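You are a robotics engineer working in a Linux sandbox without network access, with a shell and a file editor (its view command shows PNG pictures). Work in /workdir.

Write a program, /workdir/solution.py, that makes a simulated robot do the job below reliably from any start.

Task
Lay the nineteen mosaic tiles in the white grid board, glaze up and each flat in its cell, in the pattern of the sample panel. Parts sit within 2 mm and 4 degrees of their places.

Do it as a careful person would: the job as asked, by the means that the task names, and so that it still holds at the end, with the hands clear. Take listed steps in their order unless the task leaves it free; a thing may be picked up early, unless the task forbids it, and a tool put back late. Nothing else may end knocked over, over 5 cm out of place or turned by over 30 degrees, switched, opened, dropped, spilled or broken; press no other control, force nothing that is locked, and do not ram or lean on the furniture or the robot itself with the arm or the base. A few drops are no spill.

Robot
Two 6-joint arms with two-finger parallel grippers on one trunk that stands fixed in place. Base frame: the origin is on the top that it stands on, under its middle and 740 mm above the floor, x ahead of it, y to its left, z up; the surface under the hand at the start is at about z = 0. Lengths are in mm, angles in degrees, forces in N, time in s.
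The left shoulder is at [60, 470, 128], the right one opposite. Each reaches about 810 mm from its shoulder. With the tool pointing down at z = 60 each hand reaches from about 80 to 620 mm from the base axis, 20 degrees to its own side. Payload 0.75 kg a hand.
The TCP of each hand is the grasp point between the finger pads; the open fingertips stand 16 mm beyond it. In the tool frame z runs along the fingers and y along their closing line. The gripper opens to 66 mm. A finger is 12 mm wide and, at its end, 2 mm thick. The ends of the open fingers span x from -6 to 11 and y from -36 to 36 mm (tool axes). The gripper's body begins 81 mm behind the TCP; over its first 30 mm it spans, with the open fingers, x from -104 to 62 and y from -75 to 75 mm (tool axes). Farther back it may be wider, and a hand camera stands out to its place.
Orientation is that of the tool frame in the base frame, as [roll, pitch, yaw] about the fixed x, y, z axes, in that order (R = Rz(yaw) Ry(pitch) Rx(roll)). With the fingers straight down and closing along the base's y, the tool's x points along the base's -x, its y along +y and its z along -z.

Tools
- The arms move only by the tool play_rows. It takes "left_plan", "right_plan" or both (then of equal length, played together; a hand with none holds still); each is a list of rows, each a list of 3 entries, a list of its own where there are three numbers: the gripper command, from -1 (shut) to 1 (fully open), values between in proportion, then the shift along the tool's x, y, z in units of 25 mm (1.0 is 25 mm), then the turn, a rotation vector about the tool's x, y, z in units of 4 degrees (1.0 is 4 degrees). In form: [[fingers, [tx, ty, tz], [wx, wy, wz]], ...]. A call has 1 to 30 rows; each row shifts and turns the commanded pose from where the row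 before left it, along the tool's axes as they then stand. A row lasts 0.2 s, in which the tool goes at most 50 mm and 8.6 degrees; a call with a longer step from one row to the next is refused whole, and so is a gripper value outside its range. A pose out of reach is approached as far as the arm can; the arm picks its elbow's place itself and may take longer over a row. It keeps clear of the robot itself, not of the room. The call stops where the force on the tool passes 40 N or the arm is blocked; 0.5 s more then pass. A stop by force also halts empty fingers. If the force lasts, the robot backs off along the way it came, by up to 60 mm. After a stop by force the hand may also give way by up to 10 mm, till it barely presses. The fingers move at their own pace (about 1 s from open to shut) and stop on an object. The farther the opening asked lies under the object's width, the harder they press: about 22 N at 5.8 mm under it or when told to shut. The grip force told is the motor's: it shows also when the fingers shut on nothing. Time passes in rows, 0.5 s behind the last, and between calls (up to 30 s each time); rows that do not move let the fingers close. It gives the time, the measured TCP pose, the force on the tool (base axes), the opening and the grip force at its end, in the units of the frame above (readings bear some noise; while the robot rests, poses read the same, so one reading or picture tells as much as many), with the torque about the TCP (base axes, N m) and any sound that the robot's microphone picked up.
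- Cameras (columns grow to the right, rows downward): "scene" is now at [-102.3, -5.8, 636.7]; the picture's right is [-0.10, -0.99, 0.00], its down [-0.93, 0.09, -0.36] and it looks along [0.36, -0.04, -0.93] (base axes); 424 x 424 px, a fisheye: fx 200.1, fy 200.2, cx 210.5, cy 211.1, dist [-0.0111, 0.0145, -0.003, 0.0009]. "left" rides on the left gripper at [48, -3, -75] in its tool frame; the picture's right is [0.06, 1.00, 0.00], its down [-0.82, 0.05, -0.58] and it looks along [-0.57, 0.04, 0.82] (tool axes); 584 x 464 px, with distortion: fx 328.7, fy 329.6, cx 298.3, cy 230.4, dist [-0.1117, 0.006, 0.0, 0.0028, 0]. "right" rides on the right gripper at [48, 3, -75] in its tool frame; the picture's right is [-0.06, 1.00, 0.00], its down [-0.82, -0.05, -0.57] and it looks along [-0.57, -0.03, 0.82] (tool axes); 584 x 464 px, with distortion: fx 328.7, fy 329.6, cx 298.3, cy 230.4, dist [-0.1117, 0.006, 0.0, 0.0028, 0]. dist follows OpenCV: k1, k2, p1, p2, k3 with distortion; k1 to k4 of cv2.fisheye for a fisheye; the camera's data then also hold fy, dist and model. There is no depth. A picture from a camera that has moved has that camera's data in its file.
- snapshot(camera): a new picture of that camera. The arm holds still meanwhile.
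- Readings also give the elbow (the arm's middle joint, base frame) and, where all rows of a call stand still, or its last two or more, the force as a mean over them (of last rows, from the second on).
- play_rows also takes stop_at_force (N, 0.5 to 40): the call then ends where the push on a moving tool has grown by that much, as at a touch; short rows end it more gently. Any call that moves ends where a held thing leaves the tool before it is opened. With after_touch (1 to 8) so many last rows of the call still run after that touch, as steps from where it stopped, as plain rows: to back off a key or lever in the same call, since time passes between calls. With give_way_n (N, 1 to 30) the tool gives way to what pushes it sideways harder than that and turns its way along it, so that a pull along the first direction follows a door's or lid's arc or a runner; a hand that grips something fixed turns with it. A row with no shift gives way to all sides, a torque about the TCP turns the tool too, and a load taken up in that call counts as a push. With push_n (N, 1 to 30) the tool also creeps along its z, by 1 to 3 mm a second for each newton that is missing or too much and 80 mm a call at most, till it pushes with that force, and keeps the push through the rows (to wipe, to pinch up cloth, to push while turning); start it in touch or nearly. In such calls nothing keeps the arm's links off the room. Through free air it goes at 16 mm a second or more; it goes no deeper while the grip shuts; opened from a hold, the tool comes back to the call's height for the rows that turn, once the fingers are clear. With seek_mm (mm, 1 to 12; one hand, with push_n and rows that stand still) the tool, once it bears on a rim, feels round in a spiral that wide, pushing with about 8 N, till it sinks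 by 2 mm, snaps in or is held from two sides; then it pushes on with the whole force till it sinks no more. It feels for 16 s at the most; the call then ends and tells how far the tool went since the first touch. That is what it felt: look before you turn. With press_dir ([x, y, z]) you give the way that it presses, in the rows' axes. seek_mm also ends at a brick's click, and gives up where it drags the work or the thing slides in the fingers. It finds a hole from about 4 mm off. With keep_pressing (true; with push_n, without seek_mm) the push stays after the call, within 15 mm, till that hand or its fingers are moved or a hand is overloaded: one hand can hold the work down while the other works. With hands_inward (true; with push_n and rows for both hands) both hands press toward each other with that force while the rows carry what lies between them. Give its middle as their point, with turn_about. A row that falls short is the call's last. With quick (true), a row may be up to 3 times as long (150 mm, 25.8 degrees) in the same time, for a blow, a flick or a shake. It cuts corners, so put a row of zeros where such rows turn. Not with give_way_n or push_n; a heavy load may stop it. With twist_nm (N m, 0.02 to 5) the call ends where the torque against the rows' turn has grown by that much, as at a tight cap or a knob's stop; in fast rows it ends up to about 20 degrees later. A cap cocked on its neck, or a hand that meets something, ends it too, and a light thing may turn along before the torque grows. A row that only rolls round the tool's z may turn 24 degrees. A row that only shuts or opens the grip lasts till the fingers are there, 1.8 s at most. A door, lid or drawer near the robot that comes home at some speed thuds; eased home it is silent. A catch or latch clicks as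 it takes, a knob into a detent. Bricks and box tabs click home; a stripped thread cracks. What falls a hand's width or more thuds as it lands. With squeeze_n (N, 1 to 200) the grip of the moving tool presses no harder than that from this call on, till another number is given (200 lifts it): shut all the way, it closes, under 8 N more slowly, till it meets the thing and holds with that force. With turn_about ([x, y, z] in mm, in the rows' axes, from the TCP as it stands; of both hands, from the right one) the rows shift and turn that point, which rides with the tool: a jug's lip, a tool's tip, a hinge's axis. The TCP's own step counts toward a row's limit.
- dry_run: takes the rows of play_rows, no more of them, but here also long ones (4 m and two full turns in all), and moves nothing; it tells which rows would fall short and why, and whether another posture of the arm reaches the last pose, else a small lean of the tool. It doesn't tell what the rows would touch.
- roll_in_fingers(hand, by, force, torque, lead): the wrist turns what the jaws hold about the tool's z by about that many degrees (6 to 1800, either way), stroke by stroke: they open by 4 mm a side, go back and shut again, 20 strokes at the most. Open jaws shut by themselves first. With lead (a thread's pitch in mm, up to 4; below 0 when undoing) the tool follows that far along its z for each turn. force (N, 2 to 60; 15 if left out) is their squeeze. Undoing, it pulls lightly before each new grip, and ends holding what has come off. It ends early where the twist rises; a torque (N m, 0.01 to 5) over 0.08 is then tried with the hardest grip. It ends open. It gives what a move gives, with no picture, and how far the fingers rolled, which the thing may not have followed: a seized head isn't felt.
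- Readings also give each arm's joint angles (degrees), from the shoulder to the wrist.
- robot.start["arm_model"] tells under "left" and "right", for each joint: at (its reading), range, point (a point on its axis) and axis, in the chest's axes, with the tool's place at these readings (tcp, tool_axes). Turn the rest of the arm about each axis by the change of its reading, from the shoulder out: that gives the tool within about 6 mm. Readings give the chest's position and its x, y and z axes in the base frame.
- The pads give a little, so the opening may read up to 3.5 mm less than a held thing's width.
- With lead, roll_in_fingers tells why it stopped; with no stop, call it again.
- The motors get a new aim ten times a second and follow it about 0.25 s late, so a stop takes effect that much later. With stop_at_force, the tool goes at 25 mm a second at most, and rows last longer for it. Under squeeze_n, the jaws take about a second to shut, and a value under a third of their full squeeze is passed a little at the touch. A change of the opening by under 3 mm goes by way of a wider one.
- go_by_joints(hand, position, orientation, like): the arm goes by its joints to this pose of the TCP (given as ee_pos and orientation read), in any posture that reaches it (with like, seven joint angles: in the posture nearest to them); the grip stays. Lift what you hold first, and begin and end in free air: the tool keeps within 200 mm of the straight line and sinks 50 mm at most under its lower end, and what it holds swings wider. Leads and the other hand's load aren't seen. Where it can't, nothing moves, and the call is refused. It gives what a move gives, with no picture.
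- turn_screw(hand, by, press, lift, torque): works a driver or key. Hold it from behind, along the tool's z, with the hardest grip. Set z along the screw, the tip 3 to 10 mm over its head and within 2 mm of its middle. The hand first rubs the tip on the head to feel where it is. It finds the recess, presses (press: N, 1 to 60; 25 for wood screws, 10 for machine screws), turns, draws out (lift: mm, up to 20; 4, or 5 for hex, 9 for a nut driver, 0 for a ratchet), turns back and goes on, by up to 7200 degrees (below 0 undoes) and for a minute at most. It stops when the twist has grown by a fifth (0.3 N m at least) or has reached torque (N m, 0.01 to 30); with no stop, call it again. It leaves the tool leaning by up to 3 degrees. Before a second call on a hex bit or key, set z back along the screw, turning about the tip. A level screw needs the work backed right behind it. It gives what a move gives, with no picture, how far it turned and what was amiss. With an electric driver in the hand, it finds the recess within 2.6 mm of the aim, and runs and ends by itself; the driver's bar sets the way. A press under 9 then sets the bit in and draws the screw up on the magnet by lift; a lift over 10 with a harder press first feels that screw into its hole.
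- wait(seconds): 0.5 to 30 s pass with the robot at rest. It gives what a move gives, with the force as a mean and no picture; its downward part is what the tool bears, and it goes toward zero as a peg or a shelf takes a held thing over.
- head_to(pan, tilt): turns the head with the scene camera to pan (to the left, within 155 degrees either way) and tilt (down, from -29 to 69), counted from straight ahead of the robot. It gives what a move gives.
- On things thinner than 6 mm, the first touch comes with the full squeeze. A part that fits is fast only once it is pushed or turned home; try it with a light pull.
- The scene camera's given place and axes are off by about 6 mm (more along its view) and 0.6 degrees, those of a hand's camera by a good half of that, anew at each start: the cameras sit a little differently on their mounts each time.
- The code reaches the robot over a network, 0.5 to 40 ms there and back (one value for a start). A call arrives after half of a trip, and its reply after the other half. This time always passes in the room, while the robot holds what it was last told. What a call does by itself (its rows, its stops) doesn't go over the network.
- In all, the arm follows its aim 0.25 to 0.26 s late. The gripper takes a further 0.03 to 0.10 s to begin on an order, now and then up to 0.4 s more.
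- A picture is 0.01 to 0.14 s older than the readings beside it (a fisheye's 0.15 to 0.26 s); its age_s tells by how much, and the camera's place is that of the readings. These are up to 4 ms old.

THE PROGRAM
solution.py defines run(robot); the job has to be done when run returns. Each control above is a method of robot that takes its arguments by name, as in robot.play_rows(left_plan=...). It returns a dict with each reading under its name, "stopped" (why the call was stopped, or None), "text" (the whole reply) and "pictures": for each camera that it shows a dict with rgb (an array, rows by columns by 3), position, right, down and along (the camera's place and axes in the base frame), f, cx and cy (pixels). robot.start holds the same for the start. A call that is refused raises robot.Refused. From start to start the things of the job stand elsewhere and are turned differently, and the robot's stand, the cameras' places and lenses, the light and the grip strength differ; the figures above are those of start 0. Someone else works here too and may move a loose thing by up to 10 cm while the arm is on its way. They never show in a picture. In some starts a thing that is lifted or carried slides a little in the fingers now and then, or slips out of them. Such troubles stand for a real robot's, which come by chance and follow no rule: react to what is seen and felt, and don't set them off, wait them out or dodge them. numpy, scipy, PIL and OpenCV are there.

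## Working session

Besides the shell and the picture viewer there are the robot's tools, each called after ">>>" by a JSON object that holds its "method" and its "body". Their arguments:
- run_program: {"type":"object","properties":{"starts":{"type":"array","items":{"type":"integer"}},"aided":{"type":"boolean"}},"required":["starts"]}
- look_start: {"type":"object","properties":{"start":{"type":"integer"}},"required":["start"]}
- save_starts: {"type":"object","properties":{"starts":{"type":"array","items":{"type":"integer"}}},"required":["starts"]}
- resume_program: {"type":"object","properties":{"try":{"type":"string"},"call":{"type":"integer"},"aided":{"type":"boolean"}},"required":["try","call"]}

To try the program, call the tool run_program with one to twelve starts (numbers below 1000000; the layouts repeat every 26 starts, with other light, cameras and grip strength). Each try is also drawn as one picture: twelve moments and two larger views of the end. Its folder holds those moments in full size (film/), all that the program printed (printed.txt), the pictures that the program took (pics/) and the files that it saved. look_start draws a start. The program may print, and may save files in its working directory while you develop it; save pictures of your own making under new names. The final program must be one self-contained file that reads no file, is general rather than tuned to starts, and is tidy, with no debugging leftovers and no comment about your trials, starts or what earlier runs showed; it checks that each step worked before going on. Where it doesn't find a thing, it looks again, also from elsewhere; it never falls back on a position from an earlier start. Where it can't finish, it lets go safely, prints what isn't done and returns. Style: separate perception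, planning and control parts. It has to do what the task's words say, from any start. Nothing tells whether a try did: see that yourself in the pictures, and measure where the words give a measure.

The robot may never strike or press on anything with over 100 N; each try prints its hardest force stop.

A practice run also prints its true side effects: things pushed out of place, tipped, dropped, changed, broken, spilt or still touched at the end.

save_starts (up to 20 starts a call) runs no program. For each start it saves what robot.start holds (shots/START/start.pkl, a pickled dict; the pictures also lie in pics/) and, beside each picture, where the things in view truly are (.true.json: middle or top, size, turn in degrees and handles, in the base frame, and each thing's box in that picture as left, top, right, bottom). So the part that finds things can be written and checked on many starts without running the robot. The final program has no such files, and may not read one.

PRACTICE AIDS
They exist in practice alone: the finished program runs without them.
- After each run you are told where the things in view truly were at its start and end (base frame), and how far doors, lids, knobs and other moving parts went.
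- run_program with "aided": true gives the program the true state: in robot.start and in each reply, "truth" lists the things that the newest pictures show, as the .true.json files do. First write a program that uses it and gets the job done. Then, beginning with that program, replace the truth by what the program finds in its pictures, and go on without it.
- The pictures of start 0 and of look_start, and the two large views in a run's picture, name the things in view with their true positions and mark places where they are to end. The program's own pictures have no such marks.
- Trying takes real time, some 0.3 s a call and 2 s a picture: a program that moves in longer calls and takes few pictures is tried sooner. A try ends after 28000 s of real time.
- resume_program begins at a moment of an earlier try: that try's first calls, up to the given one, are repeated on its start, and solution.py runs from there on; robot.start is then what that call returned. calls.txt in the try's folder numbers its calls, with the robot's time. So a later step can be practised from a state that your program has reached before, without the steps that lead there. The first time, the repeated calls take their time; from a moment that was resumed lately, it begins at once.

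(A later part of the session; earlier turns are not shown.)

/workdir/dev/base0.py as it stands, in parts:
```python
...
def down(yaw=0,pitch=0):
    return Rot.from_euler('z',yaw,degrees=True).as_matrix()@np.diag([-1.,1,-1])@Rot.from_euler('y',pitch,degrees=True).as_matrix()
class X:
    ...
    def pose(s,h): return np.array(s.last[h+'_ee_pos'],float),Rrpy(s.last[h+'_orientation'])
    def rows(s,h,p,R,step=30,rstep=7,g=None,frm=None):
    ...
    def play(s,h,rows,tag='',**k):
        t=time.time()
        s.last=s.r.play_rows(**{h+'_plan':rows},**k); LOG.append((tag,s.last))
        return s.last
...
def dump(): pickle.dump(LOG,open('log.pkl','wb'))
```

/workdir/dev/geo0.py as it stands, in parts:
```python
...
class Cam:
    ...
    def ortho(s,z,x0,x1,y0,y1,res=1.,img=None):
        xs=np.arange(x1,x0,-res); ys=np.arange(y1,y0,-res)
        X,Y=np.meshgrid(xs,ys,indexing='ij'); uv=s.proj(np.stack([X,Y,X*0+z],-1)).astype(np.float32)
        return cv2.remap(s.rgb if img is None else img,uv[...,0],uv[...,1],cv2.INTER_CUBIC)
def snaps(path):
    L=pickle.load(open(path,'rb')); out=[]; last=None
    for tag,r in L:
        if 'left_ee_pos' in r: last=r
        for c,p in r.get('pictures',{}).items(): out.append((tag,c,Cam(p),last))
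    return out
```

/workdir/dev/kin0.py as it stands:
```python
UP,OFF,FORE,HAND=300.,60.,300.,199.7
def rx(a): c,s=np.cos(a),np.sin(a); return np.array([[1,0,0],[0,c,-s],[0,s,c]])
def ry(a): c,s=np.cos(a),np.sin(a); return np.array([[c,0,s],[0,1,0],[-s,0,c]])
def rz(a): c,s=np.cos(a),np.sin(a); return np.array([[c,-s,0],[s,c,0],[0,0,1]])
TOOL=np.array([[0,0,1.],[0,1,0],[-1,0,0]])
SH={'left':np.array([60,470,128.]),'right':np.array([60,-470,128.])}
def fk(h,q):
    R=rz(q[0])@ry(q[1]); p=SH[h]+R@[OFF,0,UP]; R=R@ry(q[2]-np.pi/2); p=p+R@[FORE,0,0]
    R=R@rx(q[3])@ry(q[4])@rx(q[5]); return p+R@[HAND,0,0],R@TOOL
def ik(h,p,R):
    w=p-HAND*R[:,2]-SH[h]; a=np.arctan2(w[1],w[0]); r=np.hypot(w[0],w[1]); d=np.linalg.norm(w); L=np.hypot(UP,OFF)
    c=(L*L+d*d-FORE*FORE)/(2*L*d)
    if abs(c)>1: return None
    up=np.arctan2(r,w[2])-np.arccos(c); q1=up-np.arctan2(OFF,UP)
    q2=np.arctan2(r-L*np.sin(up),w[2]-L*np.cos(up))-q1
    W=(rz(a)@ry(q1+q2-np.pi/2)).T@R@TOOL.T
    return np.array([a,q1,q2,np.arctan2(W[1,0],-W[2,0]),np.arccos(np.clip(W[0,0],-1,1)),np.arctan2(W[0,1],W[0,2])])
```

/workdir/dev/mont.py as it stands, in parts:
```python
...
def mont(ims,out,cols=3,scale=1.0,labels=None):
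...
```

```bash
cd /workdir; cat > dev/t4.py <<'EOF'
import pickle,numpy as np
np.set_printoptions(suppress=True,linewidth=200,precision=2,formatter={'float':lambda v:'%6.2f'%v})
for s in (0,1):
    D=pickle.load(open(f'runs/005_start{s}/D.pkl','rb'))
    for g in ((0,2) if s==0 else (1,)):
        print(s,g); d=D[g*22:g*22+22]
        for i,(h,tag,q,qm,F,T) in enumerate(d):
            print(np.degrees(q-d[max(i-1,0)][2]),np.degrees(qm-d[max(i-1,0)][3]),np.degrees(qm-q))
EOF
python3 dev/t4.py
```

```text
0 0
[  0.00   0.00   0.00   0.00   0.00   0.00] [  0.00   0.00   0.00   0.00   0.00   0.00] [ -0.15  -1.08   0.51  -0.28  -0.23  -0.29]
[  0.25   0.50  -0.50   0.75   0.75   0.75] [  0.28   0.38  -0.23   0.61   0.58   1.10] [ -0.12  -1.20   0.78  -0.42  -0.40   0.06]
[  0.25   0.50  -0.50   0.75   0.75   0.75] [  0.35   0.52  -0.48   0.59   0.77   0.69] [ -0.02  -1.17   0.81  -0.58  -0.38  -0.00]
[  0.25   0.50  -0.50   0.75   0.75   0.75] [  0.16   0.52  -0.63   1.07   0.86   0.38] [ -0.11  -1.15   0.67  -0.26  -0.27  -0.37]
[  0.05   0.10  -0.10   0.15   0.15   0.15] [  0.10   0.18  -0.11   0.08   0.05   0.28] [ -0.06  -1.07   0.66  -0.33  -0.38  -0.24]
[  0.05   0.10  -0.10   0.15   0.15   0.15] [  0.15  -0.02   0.04   0.11   0.00   0.22] [  0.03  -1.19   0.79  -0.37  -0.52  -0.17]
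[  0.05   0.10  -0.10   0.15   0.15   0.15] [  0.05   0.29  -0.30   0.18   0.47   0.32] [  0.03  -1.00   0.59  -0.34  -0.20  -0.00]
[ -0.40  -0.80   0.80  -1.20  -1.20  -1.20] [ -0.35   0.01   0.03  -0.71  -0.94  -1.09] [  0.08  -0.19  -0.18   0.15   0.06   0.10]
[ -0.25  -0.50   0.50  -0.75  -0.75  -0.75] [ -0.22  -0.04   0.34  -0.81  -0.54  -0.70] [  0.12   0.27  -0.34   0.09   0.28   0.16]
[ -0.25  -0.50   0.50  -0.75  -0.75  -0.75] [ -0.36   0.03   0.53  -0.61  -0.74  -0.79] [  0.01   0.80  -0.32   0.22   0.28   0.12]
[ -0.25  -0.50   0.50  -0.75  -0.75  -0.75] [ -0.21  -0.25   0.61  -0.83  -0.87  -0.56] [  0.05   1.06  -0.21   0.15   0.17   0.30]
[ -0.25  -0.50   0.50  -0.75  -0.75  -0.75] [ -0.06  -0.55   0.60  -0.94  -0.83  -0.86] [  0.24   1.01  -0.11  -0.04   0.08   0.19]
[ -0.25  -0.50   0.50  -0.75  -0.75  -0.75] [ -0.27  -0.25   0.10  -0.70  -0.36  -0.64] [  0.21   1.27  -0.51   0.01   0.47   0.30]
[ -0.25  -0.50   0.50  -0.75  -0.75  -0.75] [ -0.21  -0.68   0.86  -0.72  -1.16  -0.73] [  0.26   1.08  -0.14   0.04   0.06   0.32]
[ -0.25  -0.50   0.50  -0.75  -0.75  -0.75] [ -0.30  -0.67   0.62  -0.83  -0.89  -0.58] [  0.20   0.91  -0.02  -0.04  -0.07   0.49]
[ -0.05  -0.10   0.10  -0.15  -0.15  -0.15] [ -0.06  -0.03   0.03  -0.07  -0.07  -0.53] [  0.19   0.98  -0.09   0.03   0.01   0.11]
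[ -0.05  -0.10   0.10  -0.15  -0.15  -0.15] [ -0.05  -0.03   0.04   0.00  -0.02  -0.05] [  0.19   1.05  -0.15   0.19   0.14   0.21]
[ -0.05  -0.10   0.10  -0.15  -0.15  -0.15] [ -0.11  -0.20   0.09  -0.13  -0.09  -0.46] [  0.13   0.95  -0.16   0.21   0.20  -0.10]
[  0.65   1.30  -1.30   1.95   1.95   1.95] [  0.50  -0.04  -0.28   1.35   1.35   1.98] [ -0.02  -0.40   0.86  -0.39  -0.39  -0.07]
[  0.50   1.00  -1.00   1.50   1.50   1.50] [  0.45   0.35  -1.34   1.56   1.86   1.61] [ -0.07  -1.04   0.52  -0.33  -0.03   0.03]
[  0.50   1.00  -1.00   1.50   1.50   1.50] [  0.49   1.06  -1.06   1.49   1.60   1.15] [ -0.08  -0.98   0.46  -0.34   0.07  -0.32]
[  0.50   1.00  -1.00   1.50   1.50   1.50] [  0.54   0.86  -0.69   1.49   1.00   1.64] [ -0.04  -1.12   0.77  -0.35  -0.43  -0.18]
0 2
[  0.00   0.00   0.00   0.00   0.00   0.00] [  0.00   0.00   0.00   0.00   0.00   0.00] [ -0.19  -0.13  -0.01  -0.50   0.07  -0.12]
[  0.25   0.50  -0.50   0.75   0.75   0.75] [  0.30   0.44  -0.07   0.70   0.66   0.80] [ -0.15  -0.19   0.42  -0.55  -0.02  -0.07]
[  0.25   0.50  -0.50   0.75   0.75   0.75] [  0.23   0.57  -0.80   0.65   1.04   0.52] [ -0.17  -0.11   0.12  -0.65   0.27  -0.30]
[  0.25   0.50  -0.50   0.75   0.75   0.75] [  0.29   0.56  -0.38   0.64   0.70   0.89] [ -0.12  -0.05   0.24  -0.76   0.22  -0.17]
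[  0.05   0.10  -0.10   0.15   0.15   0.15] [  0.15   0.07  -0.08   0.04   0.06   0.68] [ -0.02  -0.08   0.27  -0.87   0.14   0.37]
[  0.05   0.10  -0.10   0.15   0.15   0.15] [ -0.00   0.07  -0.10   0.21   0.10  -0.02] [ -0.07  -0.11   0.27  -0.81   0.09   0.20]
[  0.05   0.10  -0.10   0.15   0.15   0.15] [  0.02   0.08  -0.11   0.13   0.11  -0.04] [ -0.10  -0.13   0.26  -0.83   0.05   0.00]
[ -0.40  -0.80   0.80  -1.20  -1.20  -1.20] [ -0.07  -0.07   0.16  -0.83  -0.74  -0.86] [  0.22   0.60  -0.38  -0.46   0.51   0.34]
[ -0.25  -0.50   0.50  -0.75  -0.75  -0.75] [ -0.27   0.09  -0.11  -0.39  -0.11  -0.78] [  0.21   1.19  -0.99  -0.10   1.15   0.31]
[ -0.25  -0.50   0.50  -0.75  -0.75  -0.75] [ -0.21  -0.05   0.96  -0.85  -1.32  -0.63] [  0.25   1.65  -0.53  -0.19   0.59   0.43]
[ -0.25  -0.50   0.50  -0.75  -0.75  -0.75] [ -0.35   0.01   0.42  -0.78  -0.68  -0.96] [  0.15   2.16  -0.60  -0.23   0.66   0.22]
[ -0.25  -0.50   0.50  -0.75  -0.75  -0.75] [ -0.23  -0.13   0.35  -0.62  -0.70  -0.66] [  0.17   2.53  -0.76  -0.10   0.71   0.32]
[ -0.25  -0.50   0.50  -0.75  -0.75  -0.75] [ -0.14  -0.69   0.68  -0.99  -0.68  -0.41] [  0.29   2.35  -0.57  -0.34   0.78   0.65]
[ -0.25  -0.50   0.50  -0.75  -0.75  -0.75] [ -0.23  -0.51   0.49  -1.03  -0.81  -0.71] [  0.31   2.33  -0.58  -0.63   0.73   0.69]
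[ -0.25  -0.50   0.50  -0.75  -0.75  -0.75] [ -0.34  -0.27   0.28  -0.38  -0.58  -0.84] [  0.22   2.56  -0.80  -0.26   0.89   0.59]
[ -0.05  -0.10   0.10  -0.15  -0.15  -0.15] [ -0.19  -0.39   0.60   0.01  -0.58  -0.86] [  0.07   2.27  -0.30  -0.10   0.46  -0.12]
[ -0.05  -0.10   0.10  -0.15  -0.15  -0.15] [  0.02  -0.05   0.03  -0.29  -0.19   0.04] [  0.14   2.31  -0.37  -0.24   0.42   0.08]
[ -0.05  -0.10   0.10  -0.15  -0.15  -0.15] [ -0.02  -0.08   0.13   0.00  -0.15  -0.00] [  0.17   2.34  -0.34  -0.09   0.43   0.22]
[  0.65   1.30  -1.30   1.95   1.95   1.95] [  0.35  -0.02  -0.45   1.28   1.43   1.76] [ -0.12   1.01   0.51  -0.76  -0.09   0.03]
[  0.50   1.00  -1.00   1.50   1.50   1.50] [  0.55   0.01  -1.04   1.51   1.53   1.32] [ -0.07   0.03   0.47  -0.75  -0.06  -0.14]
[  0.50   1.00  -1.00   1.50   1.50   1.50] [  0.55   0.75  -0.95   1.35   1.50   1.99] [ -0.02  -0.22   0.52  -0.90  -0.06   0.35]
[  0.50   1.00  -1.00   1.50   1.50   1.50] [  0.49   0.93  -0.77   1.58   1.21   1.27] [ -0.03  -0.29   0.75  -0.82  -0.35   0.12]
1 1
[  0.00   0.00   0.00   0.00   0.00   0.00] [  0.00   0.00   0.00   0.00   0.00   0.00] [ -0.51  -0.56   0.49   0.65  -0.47  -1.07]
[  0.25   0.50  -0.50   0.75   0.75   0.75] [  0.23   0.28  -0.12   0.74   0.82   0.96] [ -0.52  -0.77   0.87   0.64  -0.40  -0.86]
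[  0.25   0.50  -0.50   0.75   0.75   0.75] [  0.29   0.57  -0.62   0.82   0.92   0.80] [ -0.49  -0.71   0.75   0.71  -0.24  -0.81]
[  0.25   0.50  -0.50   0.75   0.75   0.75] [  0.42   0.46  -0.47   0.52   0.79   0.86] [ -0.32  -0.74   0.78   0.48  -0.20  -0.70]
[  0.05   0.10  -0.10   0.15   0.15   0.15] [ -0.13   0.20  -0.07   0.48   0.11   0.09] [ -0.50  -0.65   0.81   0.81  -0.23  -0.76]
[  0.05   0.10  -0.10   0.15   0.15   0.15] [  0.02   0.14  -0.21  -0.00   0.06   0.02] [ -0.53  -0.60   0.70   0.66  -0.32  -0.89]
[  0.05   0.10  -0.10   0.15   0.15   0.15] [  0.22   0.00  -0.04   0.00   0.04   0.02] [ -0.36  -0.70   0.76   0.51  -0.43  -1.01]
[ -0.40  -0.80   0.80  -1.20  -1.20  -1.20] [ -0.22  -0.00  -0.00  -0.75  -0.42  -0.86] [ -0.18   0.10  -0.04   0.96   0.34  -0.68]
[ -0.25  -0.50   0.50  -0.75  -0.75  -0.75] [ -0.48   0.04   0.09  -0.71  -0.80  -0.85] [ -0.41   0.63  -0.45   1.01   0.29  -0.77]
[ -0.25  -0.50   0.50  -0.75  -0.75  -0.75] [ -0.33  -0.09   0.64  -0.72  -0.80  -0.57] [ -0.50   1.04  -0.31   1.04   0.24  -0.60]
[ -0.25  -0.50   0.50  -0.75  -0.75  -0.75] [ -0.13  -0.61   0.58  -0.62  -0.76  -0.90] [ -0.37   0.93  -0.23   1.17   0.23  -0.74]
[ -0.25  -0.50   0.50  -0.75  -0.75  -0.75] [ -0.34  -0.53   0.52  -0.68  -0.85  -0.97] [ -0.46   0.89  -0.22   1.24   0.13  -0.96]
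[ -0.25  -0.50   0.50  -0.75  -0.75  -0.75] [ -0.18  -0.47   0.49  -0.87  -0.81  -0.71] [ -0.39   0.92  -0.22   1.12   0.07  -0.93]
[ -0.25  -0.50   0.50  -0.75  -0.75  -0.75] [ -0.29  -0.52   0.46  -0.61  -0.71  -0.63] [ -0.43   0.91  -0.27   1.26   0.11  -0.81]
[ -0.25  -0.50   0.50  -0.75  -0.75  -0.75] [ -0.32  -0.66   0.39  -0.72  -0.51  -1.11] [ -0.51   0.74  -0.37   1.30   0.36  -1.16]
[ -0.05  -0.10   0.10  -0.15  -0.15  -0.15] [  0.07  -0.22   0.23  -0.24  -0.40   0.38] [ -0.39   0.62  -0.24   1.21   0.10  -0.63]
[ -0.05  -0.10   0.10  -0.15  -0.15  -0.15] [ -0.09  -0.06   0.11  -0.13  -0.05  -0.44] [ -0.43   0.66  -0.23   1.22   0.21  -0.92]
[ -0.05  -0.10   0.10  -0.15  -0.15  -0.15] [ -0.11   0.03   0.01  -0.06   0.03  -0.19] [ -0.49   0.80  -0.32   1.32   0.38  -0.96]
[  0.65   1.30  -1.30   1.95   1.95   1.95] [  0.35  -0.10  -0.11   1.42   1.12   1.62] [ -0.79  -0.60   0.87   0.79  -0.45  -1.28]
[  0.50   1.00  -1.00   1.50   1.50   1.50] [  0.72   0.88  -1.03   1.38   1.63   1.73] [ -0.58  -0.73   0.84   0.67  -0.31  -1.05]
[  0.50   1.00  -1.00   1.50   1.50   1.50] [  0.46   1.00  -1.03   1.38   1.38   1.63] [ -0.62  -0.73   0.81   0.54  -0.44  -0.92]
[  0.50   1.00  -1.00   1.50   1.50   1.50] [  0.35   1.23  -1.18   1.55   1.85   1.43] [ -0.77  -0.50   0.63   0.60  -0.09  -0.99]
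```

```bash
cd /workdir; cat >> dev/base0.py <<'EOF'
_out=open('out.txt','w')
def print(*a):
    _out.write(' '.join(str(x) for x in a)+'\n'); _out.flush()
np.set_printoptions(suppress=True,linewidth=200,precision=2,formatter={'float':lambda v:'%6.2f'%v})
EOF
cat dev/base0.py dev/kin0.py > solution.py; cat >> solution.py <<'EOF'
def run(robot):
    x=X(robot); h='left'
    def goq(q,tag,hold=0,n=1):
        p,R=fk(h,q); rows=x.rows(h,p,R)
        if n>1: rows=[[r[0],[a/n for a in r[1]],[a/n for a in r[2]]] for r in rows for _ in range(n)]
        rows+=[[x.g[h],[0,0,0],[0,0,0]]]*hold
        x.play(h,rows,tag); x.cmd[h]=(p,R); qm=ik(h,*x.pose(h))
        print(tag,np.degrees(qm-q),np.degrees(qm-q0),x.pose(h)[0]-P,x.last[h+'_wrist_force'],x.last['t']); return qm
    P=np.array([330,130,100.]);R=down(-30,0);q0=ik(h,P,R)
    x.last=robot.go_by_joints(hand=h,position=[330,130,140],orientation=Rot.from_matrix(R).as_euler('xyz',degrees=True).tolist()); print(x.last['text'][:400])
    x.cmd[h]=(P+[0,0,40],R)
    goq(q0,'go'); goq(q0,'zero');goq(q0,'zero')
    for i in range(6): goq(q0+1e-5*(i+1),'tiny')
    e=np.radians(np.eye(6))
    for i in range(4):
        goq(q0+e[0]*1.5,'A'); goq(q0,'B')
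    for i in range(3):
        goq(q0+e[0]*1.5,'A slow',hold=3,n=6); goq(q0,'B slow',hold=3,n=6)
    for i in range(14): goq(q0-e[0]*.04*(i+1),'step')
    for i in range(14): goq(q0-e[0]*(.56-.04*(i+1)),'step back')
    for i in range(10): goq(q0+e[2]*(.12*(i+1)),'elbow')
    dump()
EOF
```

```text
(no output)
```

>>> {"method": "run_program", "body": {"starts": [1]}}

```text
start 1: the program ran to its end; ended at 57 s after 62 calls; force stops 0; side effects: none; picture: runs/006_start1/film.png
truly, at the start (base frame, mm): grid board middle [313.0, 93.0, 10.0], turned -90.0 degrees; mosaic tile middle [455.0, -371.0, 14.0], turned 79.0 degrees; mosaic tile middle [275.0, 569.0, 15.0], turned -116.0 degrees; mosaic tile middle [485.0, 435.0, 5.0], turned -10.0 degrees; mosaic tile middle [189.0, -108.0, 20.0], turned 76.0 degrees; mosaic tile middle [259.0, 410.0, 20.0], turned -121.0 degrees; mosaic tile middle [385.0, 297.0, 20.0], turned 28.0 degrees; mosaic tile middle [286.0, -407.0, 5.0], turned -95.0 degrees; mosaic tile middle [271.0, -131.0, 20.0], turned 16.0 degrees; mosaic tile middle [489.0, 350.0, 5.0], turned -114.0 degrees; mosaic tile middle [541.0, -250.0, 20.0], turned 143.0 degrees; mosaic tile middle [150.0, 336.0, 5.0], turned -47.0 degrees; mosaic tile middle [142.0, -293.0, 5.0], turned 86.0 degrees; mosaic tile middle [561.0, -114.0, 14.0], turned -171.0 degrees; mosaic tile middle [414.0, -260.0, 20.0], turned -153.0 degrees; mosaic tile middle [181.0, 577.0, 13.0], turned 77.0 degrees
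truly, at the end (base frame, mm): grid board middle [313.0, 93.0, 10.0], turned -90.0 degrees; mosaic tile middle [455.0, -371.0, 14.0], turned 79.0 degrees; mosaic tile middle [275.0, 569.0, 15.0], turned -116.0 degrees; mosaic tile middle [485.0, 435.0, 5.0], turned -10.0 degrees; mosaic tile middle [189.0, -108.0, 20.0], turned 76.0 degrees; mosaic tile middle [259.0, 410.0, 20.0], turned -121.0 degrees; mosaic tile middle [385.0, 297.0, 20.0], turned 28.0 degrees; mosaic tile middle [286.0, -407.0, 5.0], turned -95.0 degrees; mosaic tile middle [271.0, -131.0, 20.0], turned 16.0 degrees; mosaic tile middle [489.0, 350.0, 5.0], turned -114.0 degrees; mosaic tile middle [541.0, -250.0, 20.0], turned 143.0 degrees; mosaic tile middle [150.0, 336.0, 5.0], turned -47.0 degrees; mosaic tile middle [142.0, -293.0, 5.0], turned 86.0 degrees; mosaic tile middle [561.0, -114.0, 14.0], turned -171.0 degrees; mosaic tile middle [414.0, -260.0, 20.0], turned -153.0 degrees; mosaic tile middle [181.0, 577.0, 13.0], turned 77.0 degrees
```

```bash
cd /workdir; cat runs/006_start1/out.txt | sed 's/  */ /g'
```

```text
t: 2.2
left_ee_pos: [328.5, 134.8, 133.9]
left_orientation: [179.6, -1.2, 149.9]
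left_wrist_force: [-9.1, 12.5, -2.6]
left_wrist_torque: [0.28, 0.21, -0.02]
left_gripper_width: 65.9
left_gripper_force: 0.0
left_joint angles: [51.3, 16.3, 0.0, 86.3, 0.0, 78.7, 21.1]
left_elbow: [147.6, 359.5, 398.5]
right_ee_pos: [305.5, -286.2, 330.0]
right_orientation: [-179.6, -0.4, -179.9]
right_wrist_force: [-
go [ 0.11 0.14 -0.09 -0.06 0.36 0.23] [ 0.11 0.14 -0.09 -0.06 0.36 0.23] [ 0.00 1.10 -0.60] [2.0, -2.6, 6.1] 3.1
zero [ 0.14 0.16 0.00 -0.05 0.25 0.26] [ 0.14 0.16 0.00 -0.05 0.25 0.26] [ 0.10 1.30 -1.20] [1.6, 0.4, 4.6] 3.9
zero [ 0.11 0.23 -0.06 0.00 0.37 0.21] [ 0.11 0.23 -0.06 0.00 0.37 0.21] [ 0.00 1.40 -1.40] [0.2, -0.3, 4.3] 4.6
tiny [ 0.11 0.24 -0.04 0.00 0.34 0.21] [ 0.11 0.24 -0.04 0.00 0.34 0.21] [ 0.00 1.40 -1.60] [0.5, 0.5, 6.3] 5.4
tiny [ 0.10 0.26 0.03 0.00 0.25 0.20] [ 0.10 0.26 0.03 0.00 0.25 0.20] [ -0.10 1.40 -2.10] [0.0, 0.9, 4.0] 6.1
tiny [ 0.09 0.26 0.07 0.00 0.21 0.19] [ 0.09 0.26 0.07 0.00 0.21 0.19] [ -0.20 1.40 -2.30] [0.9, -0.1, 4.1] 6.8
tiny [ 0.09 0.27 0.09 0.00 0.17 0.19] [ 0.09 0.27 0.09 0.00 0.18 0.19] [ -0.20 1.40 -2.50] [-0.2, 0.9, 3.8] 7.6
tiny [ 0.10 0.31 0.05 -0.04 0.27 0.22] [ 0.11 0.31 0.05 -0.03 0.27 0.22] [ -0.30 1.50 -2.60] [-0.4, 0.7, 3.2] 8.3
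tiny [ 0.07 0.31 0.07 -0.04 0.24 0.19] [ 0.08 0.31 0.07 -0.03 0.25 0.19] [ -0.50 1.40 -2.70] [-0.2, 1.4, 3.4] 9.0
A [ -0.22 0.24 0.21 -0.06 -0.05 0.10] [ 1.28 0.24 0.21 -0.06 -0.05 0.10] [ 6.70 6.80 -2.90] [3.1, -3.5, 6.6] 9.8
B [ 0.13 0.26 0.63 0.00 -0.35 -0.07] [ 0.13 0.26 0.63 0.00 -0.35 -0.07] [ -0.60 2.30 -5.10] [1.4, -1.9, 4.1] 10.6
A [ -0.23 0.24 0.66 0.00 -0.36 -0.03] [ 1.27 0.24 0.66 0.00 -0.36 -0.03] [ 6.00 7.80 -5.10] [-3.2, 3.8, 0.2] 11.4
B [ 0.12 0.29 0.64 -0.04 -0.29 -0.17] [ 0.12 0.29 0.64 -0.04 -0.29 -0.17] [ -0.90 2.40 -5.30] [-1.1, 1.9, -1.2] 12.1
A [ -0.20 0.28 0.62 -0.04 -0.27 0.01] [ 1.30 0.28 0.62 -0.04 -0.27 0.01] [ 6.00 8.00 -5.20] [-2.2, 2.8, -0.2] 12.8
B [ 0.24 0.28 0.64 -0.04 -0.29 -0.04] [ 0.24 0.28 0.64 -0.04 -0.29 -0.04] [ -0.20 3.00 -5.30] [-4.9, 6.5, -1.2] 13.6
A [ -0.26 0.34 0.53 0.02 -0.11 -0.07] [ 1.24 0.34 0.53 0.02 -0.11 -0.07] [ 5.70 7.90 -5.20] [-7.6, 8.6, -1.7] 14.3
B [ 0.15 0.38 0.49 0.02 -0.11 -0.15] [ 0.15 0.38 0.49 0.02 -0.11 -0.15] [ -0.50 2.60 -5.30] [-3.0, 4.4, -0.3] 15.1
A slow [ -0.22 0.39 0.46 0.02 -0.09 -0.13] [ 1.28 0.39 0.46 0.02 -0.09 -0.13] [ 6.10 7.90 -5.20] [-3.9, 3.9, 0.7] 17.4
B slow [ 0.06 0.43 0.44 -0.02 -0.01 -0.13] [ 0.06 0.43 0.44 -0.02 -0.01 -0.13] [ -1.20 2.20 -5.40] [-6.0, 9.5, -1.4] 19.7
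A slow [ -0.16 0.46 0.29 -0.02 0.11 -0.05] [ 1.34 0.46 0.29 -0.02 0.11 -0.05] [ 6.50 8.00 -4.90] [-6.6, 7.0, 0.0] 22.1
B slow [ 0.30 0.51 0.28 -0.02 0.07 0.00] [ 0.30 0.51 0.28 -0.02 0.07 0.00] [ 0.50 2.90 -5.20] [-2.4, 4.8, 0.8] 24.4
A slow [ -0.09 0.53 0.22 -0.01 0.10 0.12] [ 1.41 0.53 0.22 -0.01 0.10 0.12] [ 7.10 8.10 -5.10] [-5.2, 4.4, 1.1] 26.8
B slow [ 0.14 0.54 0.22 -0.02 0.09 -0.05] [ 0.14 0.54 0.22 -0.02 0.09 -0.05] [ -0.30 2.00 -5.20] [-4.0, 5.0, -0.3] 29.1
step [ 0.18 0.54 0.22 -0.01 0.09 0.05] [ 0.14 0.54 0.22 -0.01 0.09 0.05] [ -0.30 2.00 -5.20] [-3.4, 5.1, 0.0] 29.8
step [ 0.09 0.57 0.20 -0.02 0.08 -0.08] [ 0.01 0.57 0.20 -0.02 0.08 -0.08] [ -1.00 1.30 -5.30] [-2.9, 5.3, 0.1] 30.6
step [ 0.13 0.57 0.20 -0.02 0.08 -0.08] [ 0.01 0.57 0.20 -0.02 0.08 -0.08] [ -1.00 1.30 -5.30] [-3.3, 6.2, 0.6] 31.3
step [ 0.12 0.56 0.21 -0.02 0.08 -0.13] [ -0.04 0.56 0.21 -0.02 0.08 -0.13] [ -1.30 1.10 -5.30] [-0.7, 1.2, 2.2] 32.0
step [ 0.08 0.60 0.18 0.08 0.12 -0.24] [ -0.12 0.60 0.18 0.08 0.12 -0.24] [ -1.50 0.90 -5.40] [-0.7, 1.0, 2.3] 32.8
step [ 0.10 0.63 0.17 0.08 0.09 -0.17] [ -0.14 0.63 0.17 0.08 0.09 -0.17] [ -1.60 0.70 -5.60] [-1.6, 3.4, -0.6] 33.5
step [ 0.06 0.62 0.19 0.08 0.08 -0.14] [ -0.22 0.62 0.19 0.08 0.08 -0.14] [ -2.10 0.40 -5.60] [-1.8, 3.7, -0.2] 34.3
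step [ 0.04 0.57 0.25 0.08 0.08 -0.20] [ -0.28 0.57 0.25 0.08 0.08 -0.20] [ -2.60 0.30 -5.50] [-3.8, 5.9, 0.0] 35.0
step [ 0.08 0.57 0.25 0.08 0.08 -0.20] [ -0.28 0.57 0.25 0.08 0.08 -0.20] [ -2.60 0.30 -5.50] [-3.2, 4.2, 0.7] 35.7
step [ 0.02 0.68 0.07 0.04 0.23 -0.09] [ -0.38 0.68 0.07 0.04 0.23 -0.09] [ -3.10 -0.50 -5.50] [-2.5, 4.2, 0.5] 36.5
step [ 0.06 0.68 0.07 0.04 0.23 -0.09] [ -0.38 0.68 0.07 0.04 0.23 -0.09] [ -3.10 -0.50 -5.50] [-4.4, 5.8, -1.7] 37.2
step [ 0.05 0.67 0.06 0.04 0.25 -0.14] [ -0.43 0.67 0.06 0.04 0.25 -0.14] [ -3.40 -0.70 -5.40] [-7.8, 9.9, -2.6] 38.0
step [ 0.07 0.69 0.04 0.04 0.26 -0.16] [ -0.45 0.69 0.04 0.04 0.26 -0.16] [ -3.50 -0.90 -5.40] [-5.1, 8.2, -1.6] 38.7
step [ 0.10 0.70 0.01 0.04 0.28 -0.17] [ -0.46 0.70 0.01 0.04 0.28 -0.17] [ -3.50 -1.00 -5.30] [-4.7, 7.1, -1.0] 39.4
step back [ 0.02 0.71 0.01 0.04 0.27 -0.21] [ -0.50 0.71 0.01 0.04 0.27 -0.21] [ -3.70 -1.20 -5.40] [-2.9, 3.9, 0.6] 40.2
step back [ -0.02 0.71 0.01 0.04 0.27 -0.11] [ -0.50 0.71 0.01 0.04 0.27 -0.11] [ -3.70 -1.20 -5.40] [-3.5, 3.8, 0.2] 40.9
step back [ -0.06 0.71 0.01 0.04 0.27 -0.11] [ -0.50 0.71 0.01 0.04 0.27 -0.11] [ -3.70 -1.20 -5.40] [-3.2, 3.9, 0.5] 41.6
step back [ -0.11 0.73 -0.00 0.04 0.26 -0.12] [ -0.51 0.73 -0.00 0.04 0.26 -0.12] [ -3.70 -1.30 -5.50] [-4.2, 3.8, -0.6] 42.4
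step back [ -0.14 0.74 -0.03 0.04 0.28 -0.11] [ -0.50 0.74 -0.03 0.04 0.28 -0.11] [ -3.60 -1.30 -5.40] [-4.2, 4.5, -1.3] 43.1
step back [ -0.18 0.74 -0.03 0.04 0.28 -0.11] [ -0.50 0.74 -0.03 0.04 0.28 -0.11] [ -3.60 -1.30 -5.40] [-4.2, 4.5, -0.3] 43.9
step back [ -0.22 0.74 -0.03 0.04 0.28 -0.21] [ -0.50 0.74 -0.03 0.04 0.28 -0.21] [ -3.60 -1.30 -5.40] [-3.0, 4.5, -0.9] 44.6
step back [ -0.25 0.75 -0.04 0.04 0.27 -0.20] [ -0.49 0.75 -0.04 0.04 0.27 -0.20] [ -3.50 -1.30 -5.50] [-2.8, 3.5, -0.3] 45.3
step back [ -0.27 0.75 -0.03 0.04 0.27 -0.18] [ -0.47 0.75 -0.03 0.04 0.27 -0.18] [ -3.40 -1.20 -5.50] [0.4, -1.4, 2.8] 46.1
step back [ -0.30 0.74 -0.00 0.04 0.24 -0.17] [ -0.46 0.74 -0.00 0.04 0.24 -0.17] [ -3.40 -1.10 -5.60] [0.9, -1.3, 2.4] 46.8
step back [ -0.22 0.73 0.08 0.04 0.18 -0.05] [ -0.34 0.73 0.08 0.04 0.18 -0.05] [ -2.80 -0.40 -5.90] [-3.3, 2.6, -0.5] 47.5
step back [ -0.25 0.74 0.06 0.04 0.18 -0.04] [ -0.33 0.74 0.06 0.04 0.18 -0.04] [ -2.70 -0.40 -5.90] [-3.1, 3.6, -0.2] 48.3
step back [ -0.29 0.74 0.06 0.04 0.18 -0.04] [ -0.33 0.74 0.06 0.04 0.18 -0.04] [ -2.70 -0.40 -5.90] [-3.4, 3.1, -0.3] 49.0
step back [ -0.05 0.76 0.03 -0.09 0.25 0.08] [ -0.05 0.76 0.03 -0.09 0.25 0.08] [ -1.40 0.70 -5.90] [0.2, -2.4, 3.1] 49.7
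elbow [ 0.00 0.78 0.04 -0.05 0.01 0.02] [ 0.00 0.78 0.16 -0.05 0.01 0.02] [ -0.90 0.90 -6.70] [1.2, -1.2, 1.0] 50.5
elbow [ 0.00 0.79 -0.07 -0.05 -0.01 0.02] [ 0.00 0.79 0.17 -0.05 -0.01 0.02] [ -0.90 0.90 -6.80] [1.1, 0.4, 1.3] 51.2
elbow [ 0.01 0.76 -0.11 -0.05 -0.06 0.03] [ 0.01 0.76 0.25 -0.05 -0.06 0.03] [ -1.00 1.10 -7.00] [4.0, -5.9, 4.0] 52.0
elbow [ 0.01 0.77 0.00 -0.07 0.01 0.03] [ 0.01 0.77 0.48 -0.07 0.01 0.03] [ -2.00 2.20 -8.20] [4.7, -6.4, 4.8] 52.7
elbow [ 0.02 0.79 -0.04 -0.11 0.01 0.06] [ 0.02 0.79 0.56 -0.11 0.01 0.06] [ -2.30 2.50 -8.70] [4.4, -5.5, 4.4] 53.4
elbow [ -0.01 0.76 0.01 -0.01 -0.10 0.00] [ -0.01 0.76 0.73 -0.01 -0.10 0.00] [ -2.50 3.00 -9.30] [5.3, -6.6, 3.8] 54.2
elbow [ 0.01 0.80 -0.06 -0.09 0.01 0.04] [ 0.01 0.80 0.78 -0.09 0.01 0.04] [ -3.00 3.40 -9.80] [5.5, -4.8, 3.6] 54.9
elbow [ 0.01 0.81 0.10 -0.11 0.02 0.06] [ 0.01 0.81 1.06 -0.11 0.02 0.06] [ -4.00 4.60 -11.30] [5.7, -5.9, 3.7] 55.6
elbow [ 0.01 0.82 0.14 -0.11 -0.14 0.05] [ 0.01 0.82 1.22 -0.11 -0.14 0.05] [ -4.20 4.80 -12.10] [6.5, -7.4, 3.8] 56.4
elbow [ 0.01 0.80 0.07 -0.11 -0.17 0.05] [ 0.01 0.80 1.27 -0.11 -0.17 0.05] [ -4.30 4.90 -12.20] [1.8, -1.4, 1.2] 57.1
```

```bash
cd /workdir; cat >> dev/kin0.py <<'EOF'
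def jac(h,q):
    p,R=fk(h,q); J=np.zeros((6,6))
    for j in range(6):
        p2,R2=fk(h,q+1e-6*np.eye(6)[j]); J[:3,j]=(p2-p)/1e-6; J[3:,j]=Rot.from_matrix(R2@R.T).as_rotvec()/1e-6
    return J
EOF
cat > dev/t4.py <<'EOF'
import pickle,numpy as np
from scipy.spatial.transform import Rotation as Rot
exec(open('dev/kin0.py').read())
np.set_printoptions(suppress=True,linewidth=200,precision=2,formatter={'float':lambda v:'%6.2f'%v})
for s in (0,1,10):
    D=pickle.load(open(f'runs/005_start{s}/D.pkl','rb'))
    for g in range(3):
        d=D[g*22:g*22+22]
        E=np.array([np.degrees(q-qm) for h,tag,q,qm,F,T in d]); Tau=np.array([jac(h,qm).T@np.r_[np.array(F)/1000,T] for h,tag,q,qm,F,T in d])
        fit=np.array([np.polyfit(Tau[:,j],E[:,j],1) for j in range(6)]); res=E-Tau*fit[:,0]-fit[:,1]
        print(s,g,'deg/Nm',fit[:,0],'off',fit[:,1],'res',res.std(0))
        up=[1,2,3,4,5,6,20,21];dn=[11,12,13,14,15,16,17]
        print('     tau up',Tau[up].mean(0),'dn',Tau[dn].mean(0),'half',(E[up].mean(0)-E[dn].mean(0))/2)
        off=(E[up].mean(0)+E[dn].mean(0))/2; h=d[0][0];q=d[0][2];print('     cart off',jac(h,q)@np.radians(off)*[1,1,1,57.3,57.3,57.3])
    st=pickle.load(open(f'shots/{s}/start.pkl','rb')); print(st['left_ee_pos'],st['left_orientation'],st['right_ee_pos'],st['right_orientation'])
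EOF
python3 dev/t4.py | sed 's/  */ /g'
```

```text
0 0 deg/Nm [ -0.22 0.73 -0.09 -0.82 0.08 -2.88] off [ -0.04 -0.24 -0.22 0.10 0.08 -0.03] res [ 0.10 0.69 0.15 0.11 0.17 0.14]
 tau up [ -0.16 1.27 4.80 -0.30 2.67 -0.05] dn [ 0.28 -0.15 -4.58 0.16 -2.98 0.05] half [ 0.12 1.07 -0.43 0.22 0.22 0.19]
 cart off [ 0.58 -0.83 1.01 -0.01 -0.20 -0.10]
0 1 deg/Nm [ -0.14 1.06 -0.11 -0.84 0.15 -1.41] off [ -0.48 0.40 -0.42 0.69 0.35 -0.67] res [ 0.12 0.27 0.08 0.18 0.12 0.23]
 tau up [ -0.09 0.83 3.93 -0.31 1.59 -0.06] dn [ 0.21 -0.27 -3.79 0.17 -2.00 0.05] half [ 0.04 0.68 -0.44 0.30 0.28 0.07]
 cart off [ 1.13 -0.13 -0.46 0.89 0.11 -0.11]
0 2 deg/Nm [ -0.25 0.41 -0.10 -0.96 0.10 -1.99] off [ -0.03 -1.30 0.13 0.48 -0.35 -0.19] res [ 0.08 0.97 0.21 0.19 0.22 0.20]
 tau up [ -0.37 1.69 5.17 -0.24 3.36 -0.09] dn [ 0.65 0.17 -4.74 0.17 -3.54 0.07] half [ 0.14 1.27 -0.44 0.26 0.29 0.14]
 cart off [ -0.22 1.56 11.49 1.41 -0.23 0.03]
[352.9, 32.5, 212.3] [179.3, -0.5, 179.9] [292.3, -300.0, 304.0] [-179.7, -0.3, -180.0]
1 0 deg/Nm [ -0.13 0.54 -0.07 -1.20 0.08 -0.90] off [ 0.19 -1.26 -0.07 -1.07 -0.14 0.59] res [ 0.08 0.68 0.27 0.21 0.20 0.18]
 tau up [ 0.00 1.27 4.33 -0.28 2.33 -0.07] dn [ 0.05 -0.29 -5.01 0.13 -3.17 0.06] half [ -0.00 0.94 -0.25 0.41 0.13 0.01]
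 cart off [ -0.71 -2.39 8.73 -1.69 -0.04 -0.07]
1 1 deg/Nm [ -0.23 1.06 -0.13 -0.65 0.15 -0.92] off [ 0.49 -0.24 -0.24 -0.93 0.07 0.89] res [ 0.12 0.30 0.09 0.16 0.15 0.16]
 tau up [ -0.06 0.82 4.07 -0.37 1.64 -0.06] dn [ 0.15 -0.47 -4.12 0.20 -1.96 0.06] half [ 0.03 0.73 -0.52 0.31 0.24 -0.02]
 cart off [ 0.43 -1.57 1.38 -0.86 0.25 -0.04]
1 2 deg/Nm [ -0.19 0.44 -0.09 -0.35 0.07 -4.31] off [ -0.09 -1.31 -0.01 0.63 -0.18 -0.19] res [ 0.13 0.90 0.23 0.16 0.26 0.16]
 tau up [ 0.00 1.89 5.60 -0.10 3.60 -0.06] dn [ 0.26 -0.12 -5.12 -0.02 -3.76 0.03] half [ 0.12 1.30 -0.54 0.15 0.31 0.24]
 cart off [ -0.19 1.43 11.36 1.37 -0.04 -0.12]
[397.2, 606.9, 201.4] [-179.2, -2.0, -179.9] [305.6, -286.1, 329.8] [-179.6, -0.4, -179.9]
10 0 deg/Nm [ -0.18 0.66 -0.10 -0.92 0.10 -1.90] off [ 0.05 -0.95 0.03 -0.66 -0.21 0.22] res [ 0.10 0.62 0.14 0.13 0.19 0.16]
 tau up [ 0.07 1.39 4.96 -0.22 2.68 -0.06] dn [ 0.43 -0.54 -5.34 0.22 -3.30 0.06] half [ 0.09 1.04 -0.55 0.23 0.30 0.15]
 cart off [ -0.94 -2.02 5.76 -1.15 -0.10 0.01]
10 1 deg/Nm [ -0.67 0.91 -0.14 -0.67 0.17 -1.66] off [ 0.09 -0.11 -0.16 -0.36 0.10 0.17] res [ 0.10 0.25 0.12 0.13 0.17 0.19]
 tau up [ -0.02 1.01 4.32 -0.29 1.65 -0.05] dn [ 0.21 -0.47 -4.04 0.26 -1.92 0.08] half [ 0.08 0.71 -0.62 0.27 0.32 0.05]
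 cart off [ -0.04 -1.29 0.40 -0.31 0.17 0.03]
10 2 deg/Nm [ -0.35 0.21 -0.08 -1.11 0.09 -2.74] off [ -0.05 -1.14 0.06 0.60 -0.21 -0.31] res [ 0.11 1.04 0.26 0.18 0.31 0.18]
 tau up [ -0.24 1.07 4.04 -0.18 2.70 -0.07] dn [ 0.38 0.36 -3.99 0.13 -3.08 0.09] half [ 0.18 1.18 -0.31 0.18 0.23 0.27]
 cart off [ -0.39 1.42 11.82 1.36 -0.17 0.12]
[395.4, 470.8, 204.1] [180.0, -0.6, 180.0] [308.6, -338.3, 303.8] [-180.0, -0.4, -179.9]
```

```bash
cd /workdir; cat > dev/t1.py <<'EOF'
import sys; sys.path.insert(0,'dev')
from geo0 import *; from mont import mont
ims=[]
for s in (14,21,11,17):
    st=pickle.load(open(f'shots/{s}/start.pkl','rb')); cam=Cam(st['pictures']['scene'])
    o=cam.ortho(0,-150,900,-850,850,2)[...,::-1].copy()
    for x in range(-100,900,100):
        cv2.putText(o,str(x),(0,(900-x)//2),0,.35,(0,255,255))
        for y in range(-800,801,100): cv2.circle(o,((850-y)//2,(900-x)//2),1,(0,0,255),-1)
    for y in range(-800,801,100): cv2.putText(o,str(y),((850-y)//2-10,10),0,.35,(0,255,255))
    ims.append(o)
mont(ims,'v/a.png',2,1)
EOF
python3 dev/t1.py; grep -h -o '"name": "firing batt[^}]*' shots/17/pics/*true.json
```

```text
"name": "firing batt", "centre": [366.0, -218.0, 8.0], "size": [270.0, 355.0, 15.0], "yaw": -90.0, "tilt": 0, "foot_top_z": [0.0, 15.0], "box": [-32, -51, 248, 298]
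"name": "firing batt", "centre": [366.0, -218.0, 8.0], "size": [270.0, 355.0, 15.0], "yaw": -90.0, "tilt": 0, "foot_top_z": [0.0, 15.0], "box": [195, -49, 503, 252]
"name": "firing batt", "centre": [366.0, -218.0, 8.0], "size": [270.0, 355.0, 15.0], "yaw": -90.0, "tilt": 0, "foot_top_z": [0.0, 15.0], "box": [205, 124, 285, 205]
```

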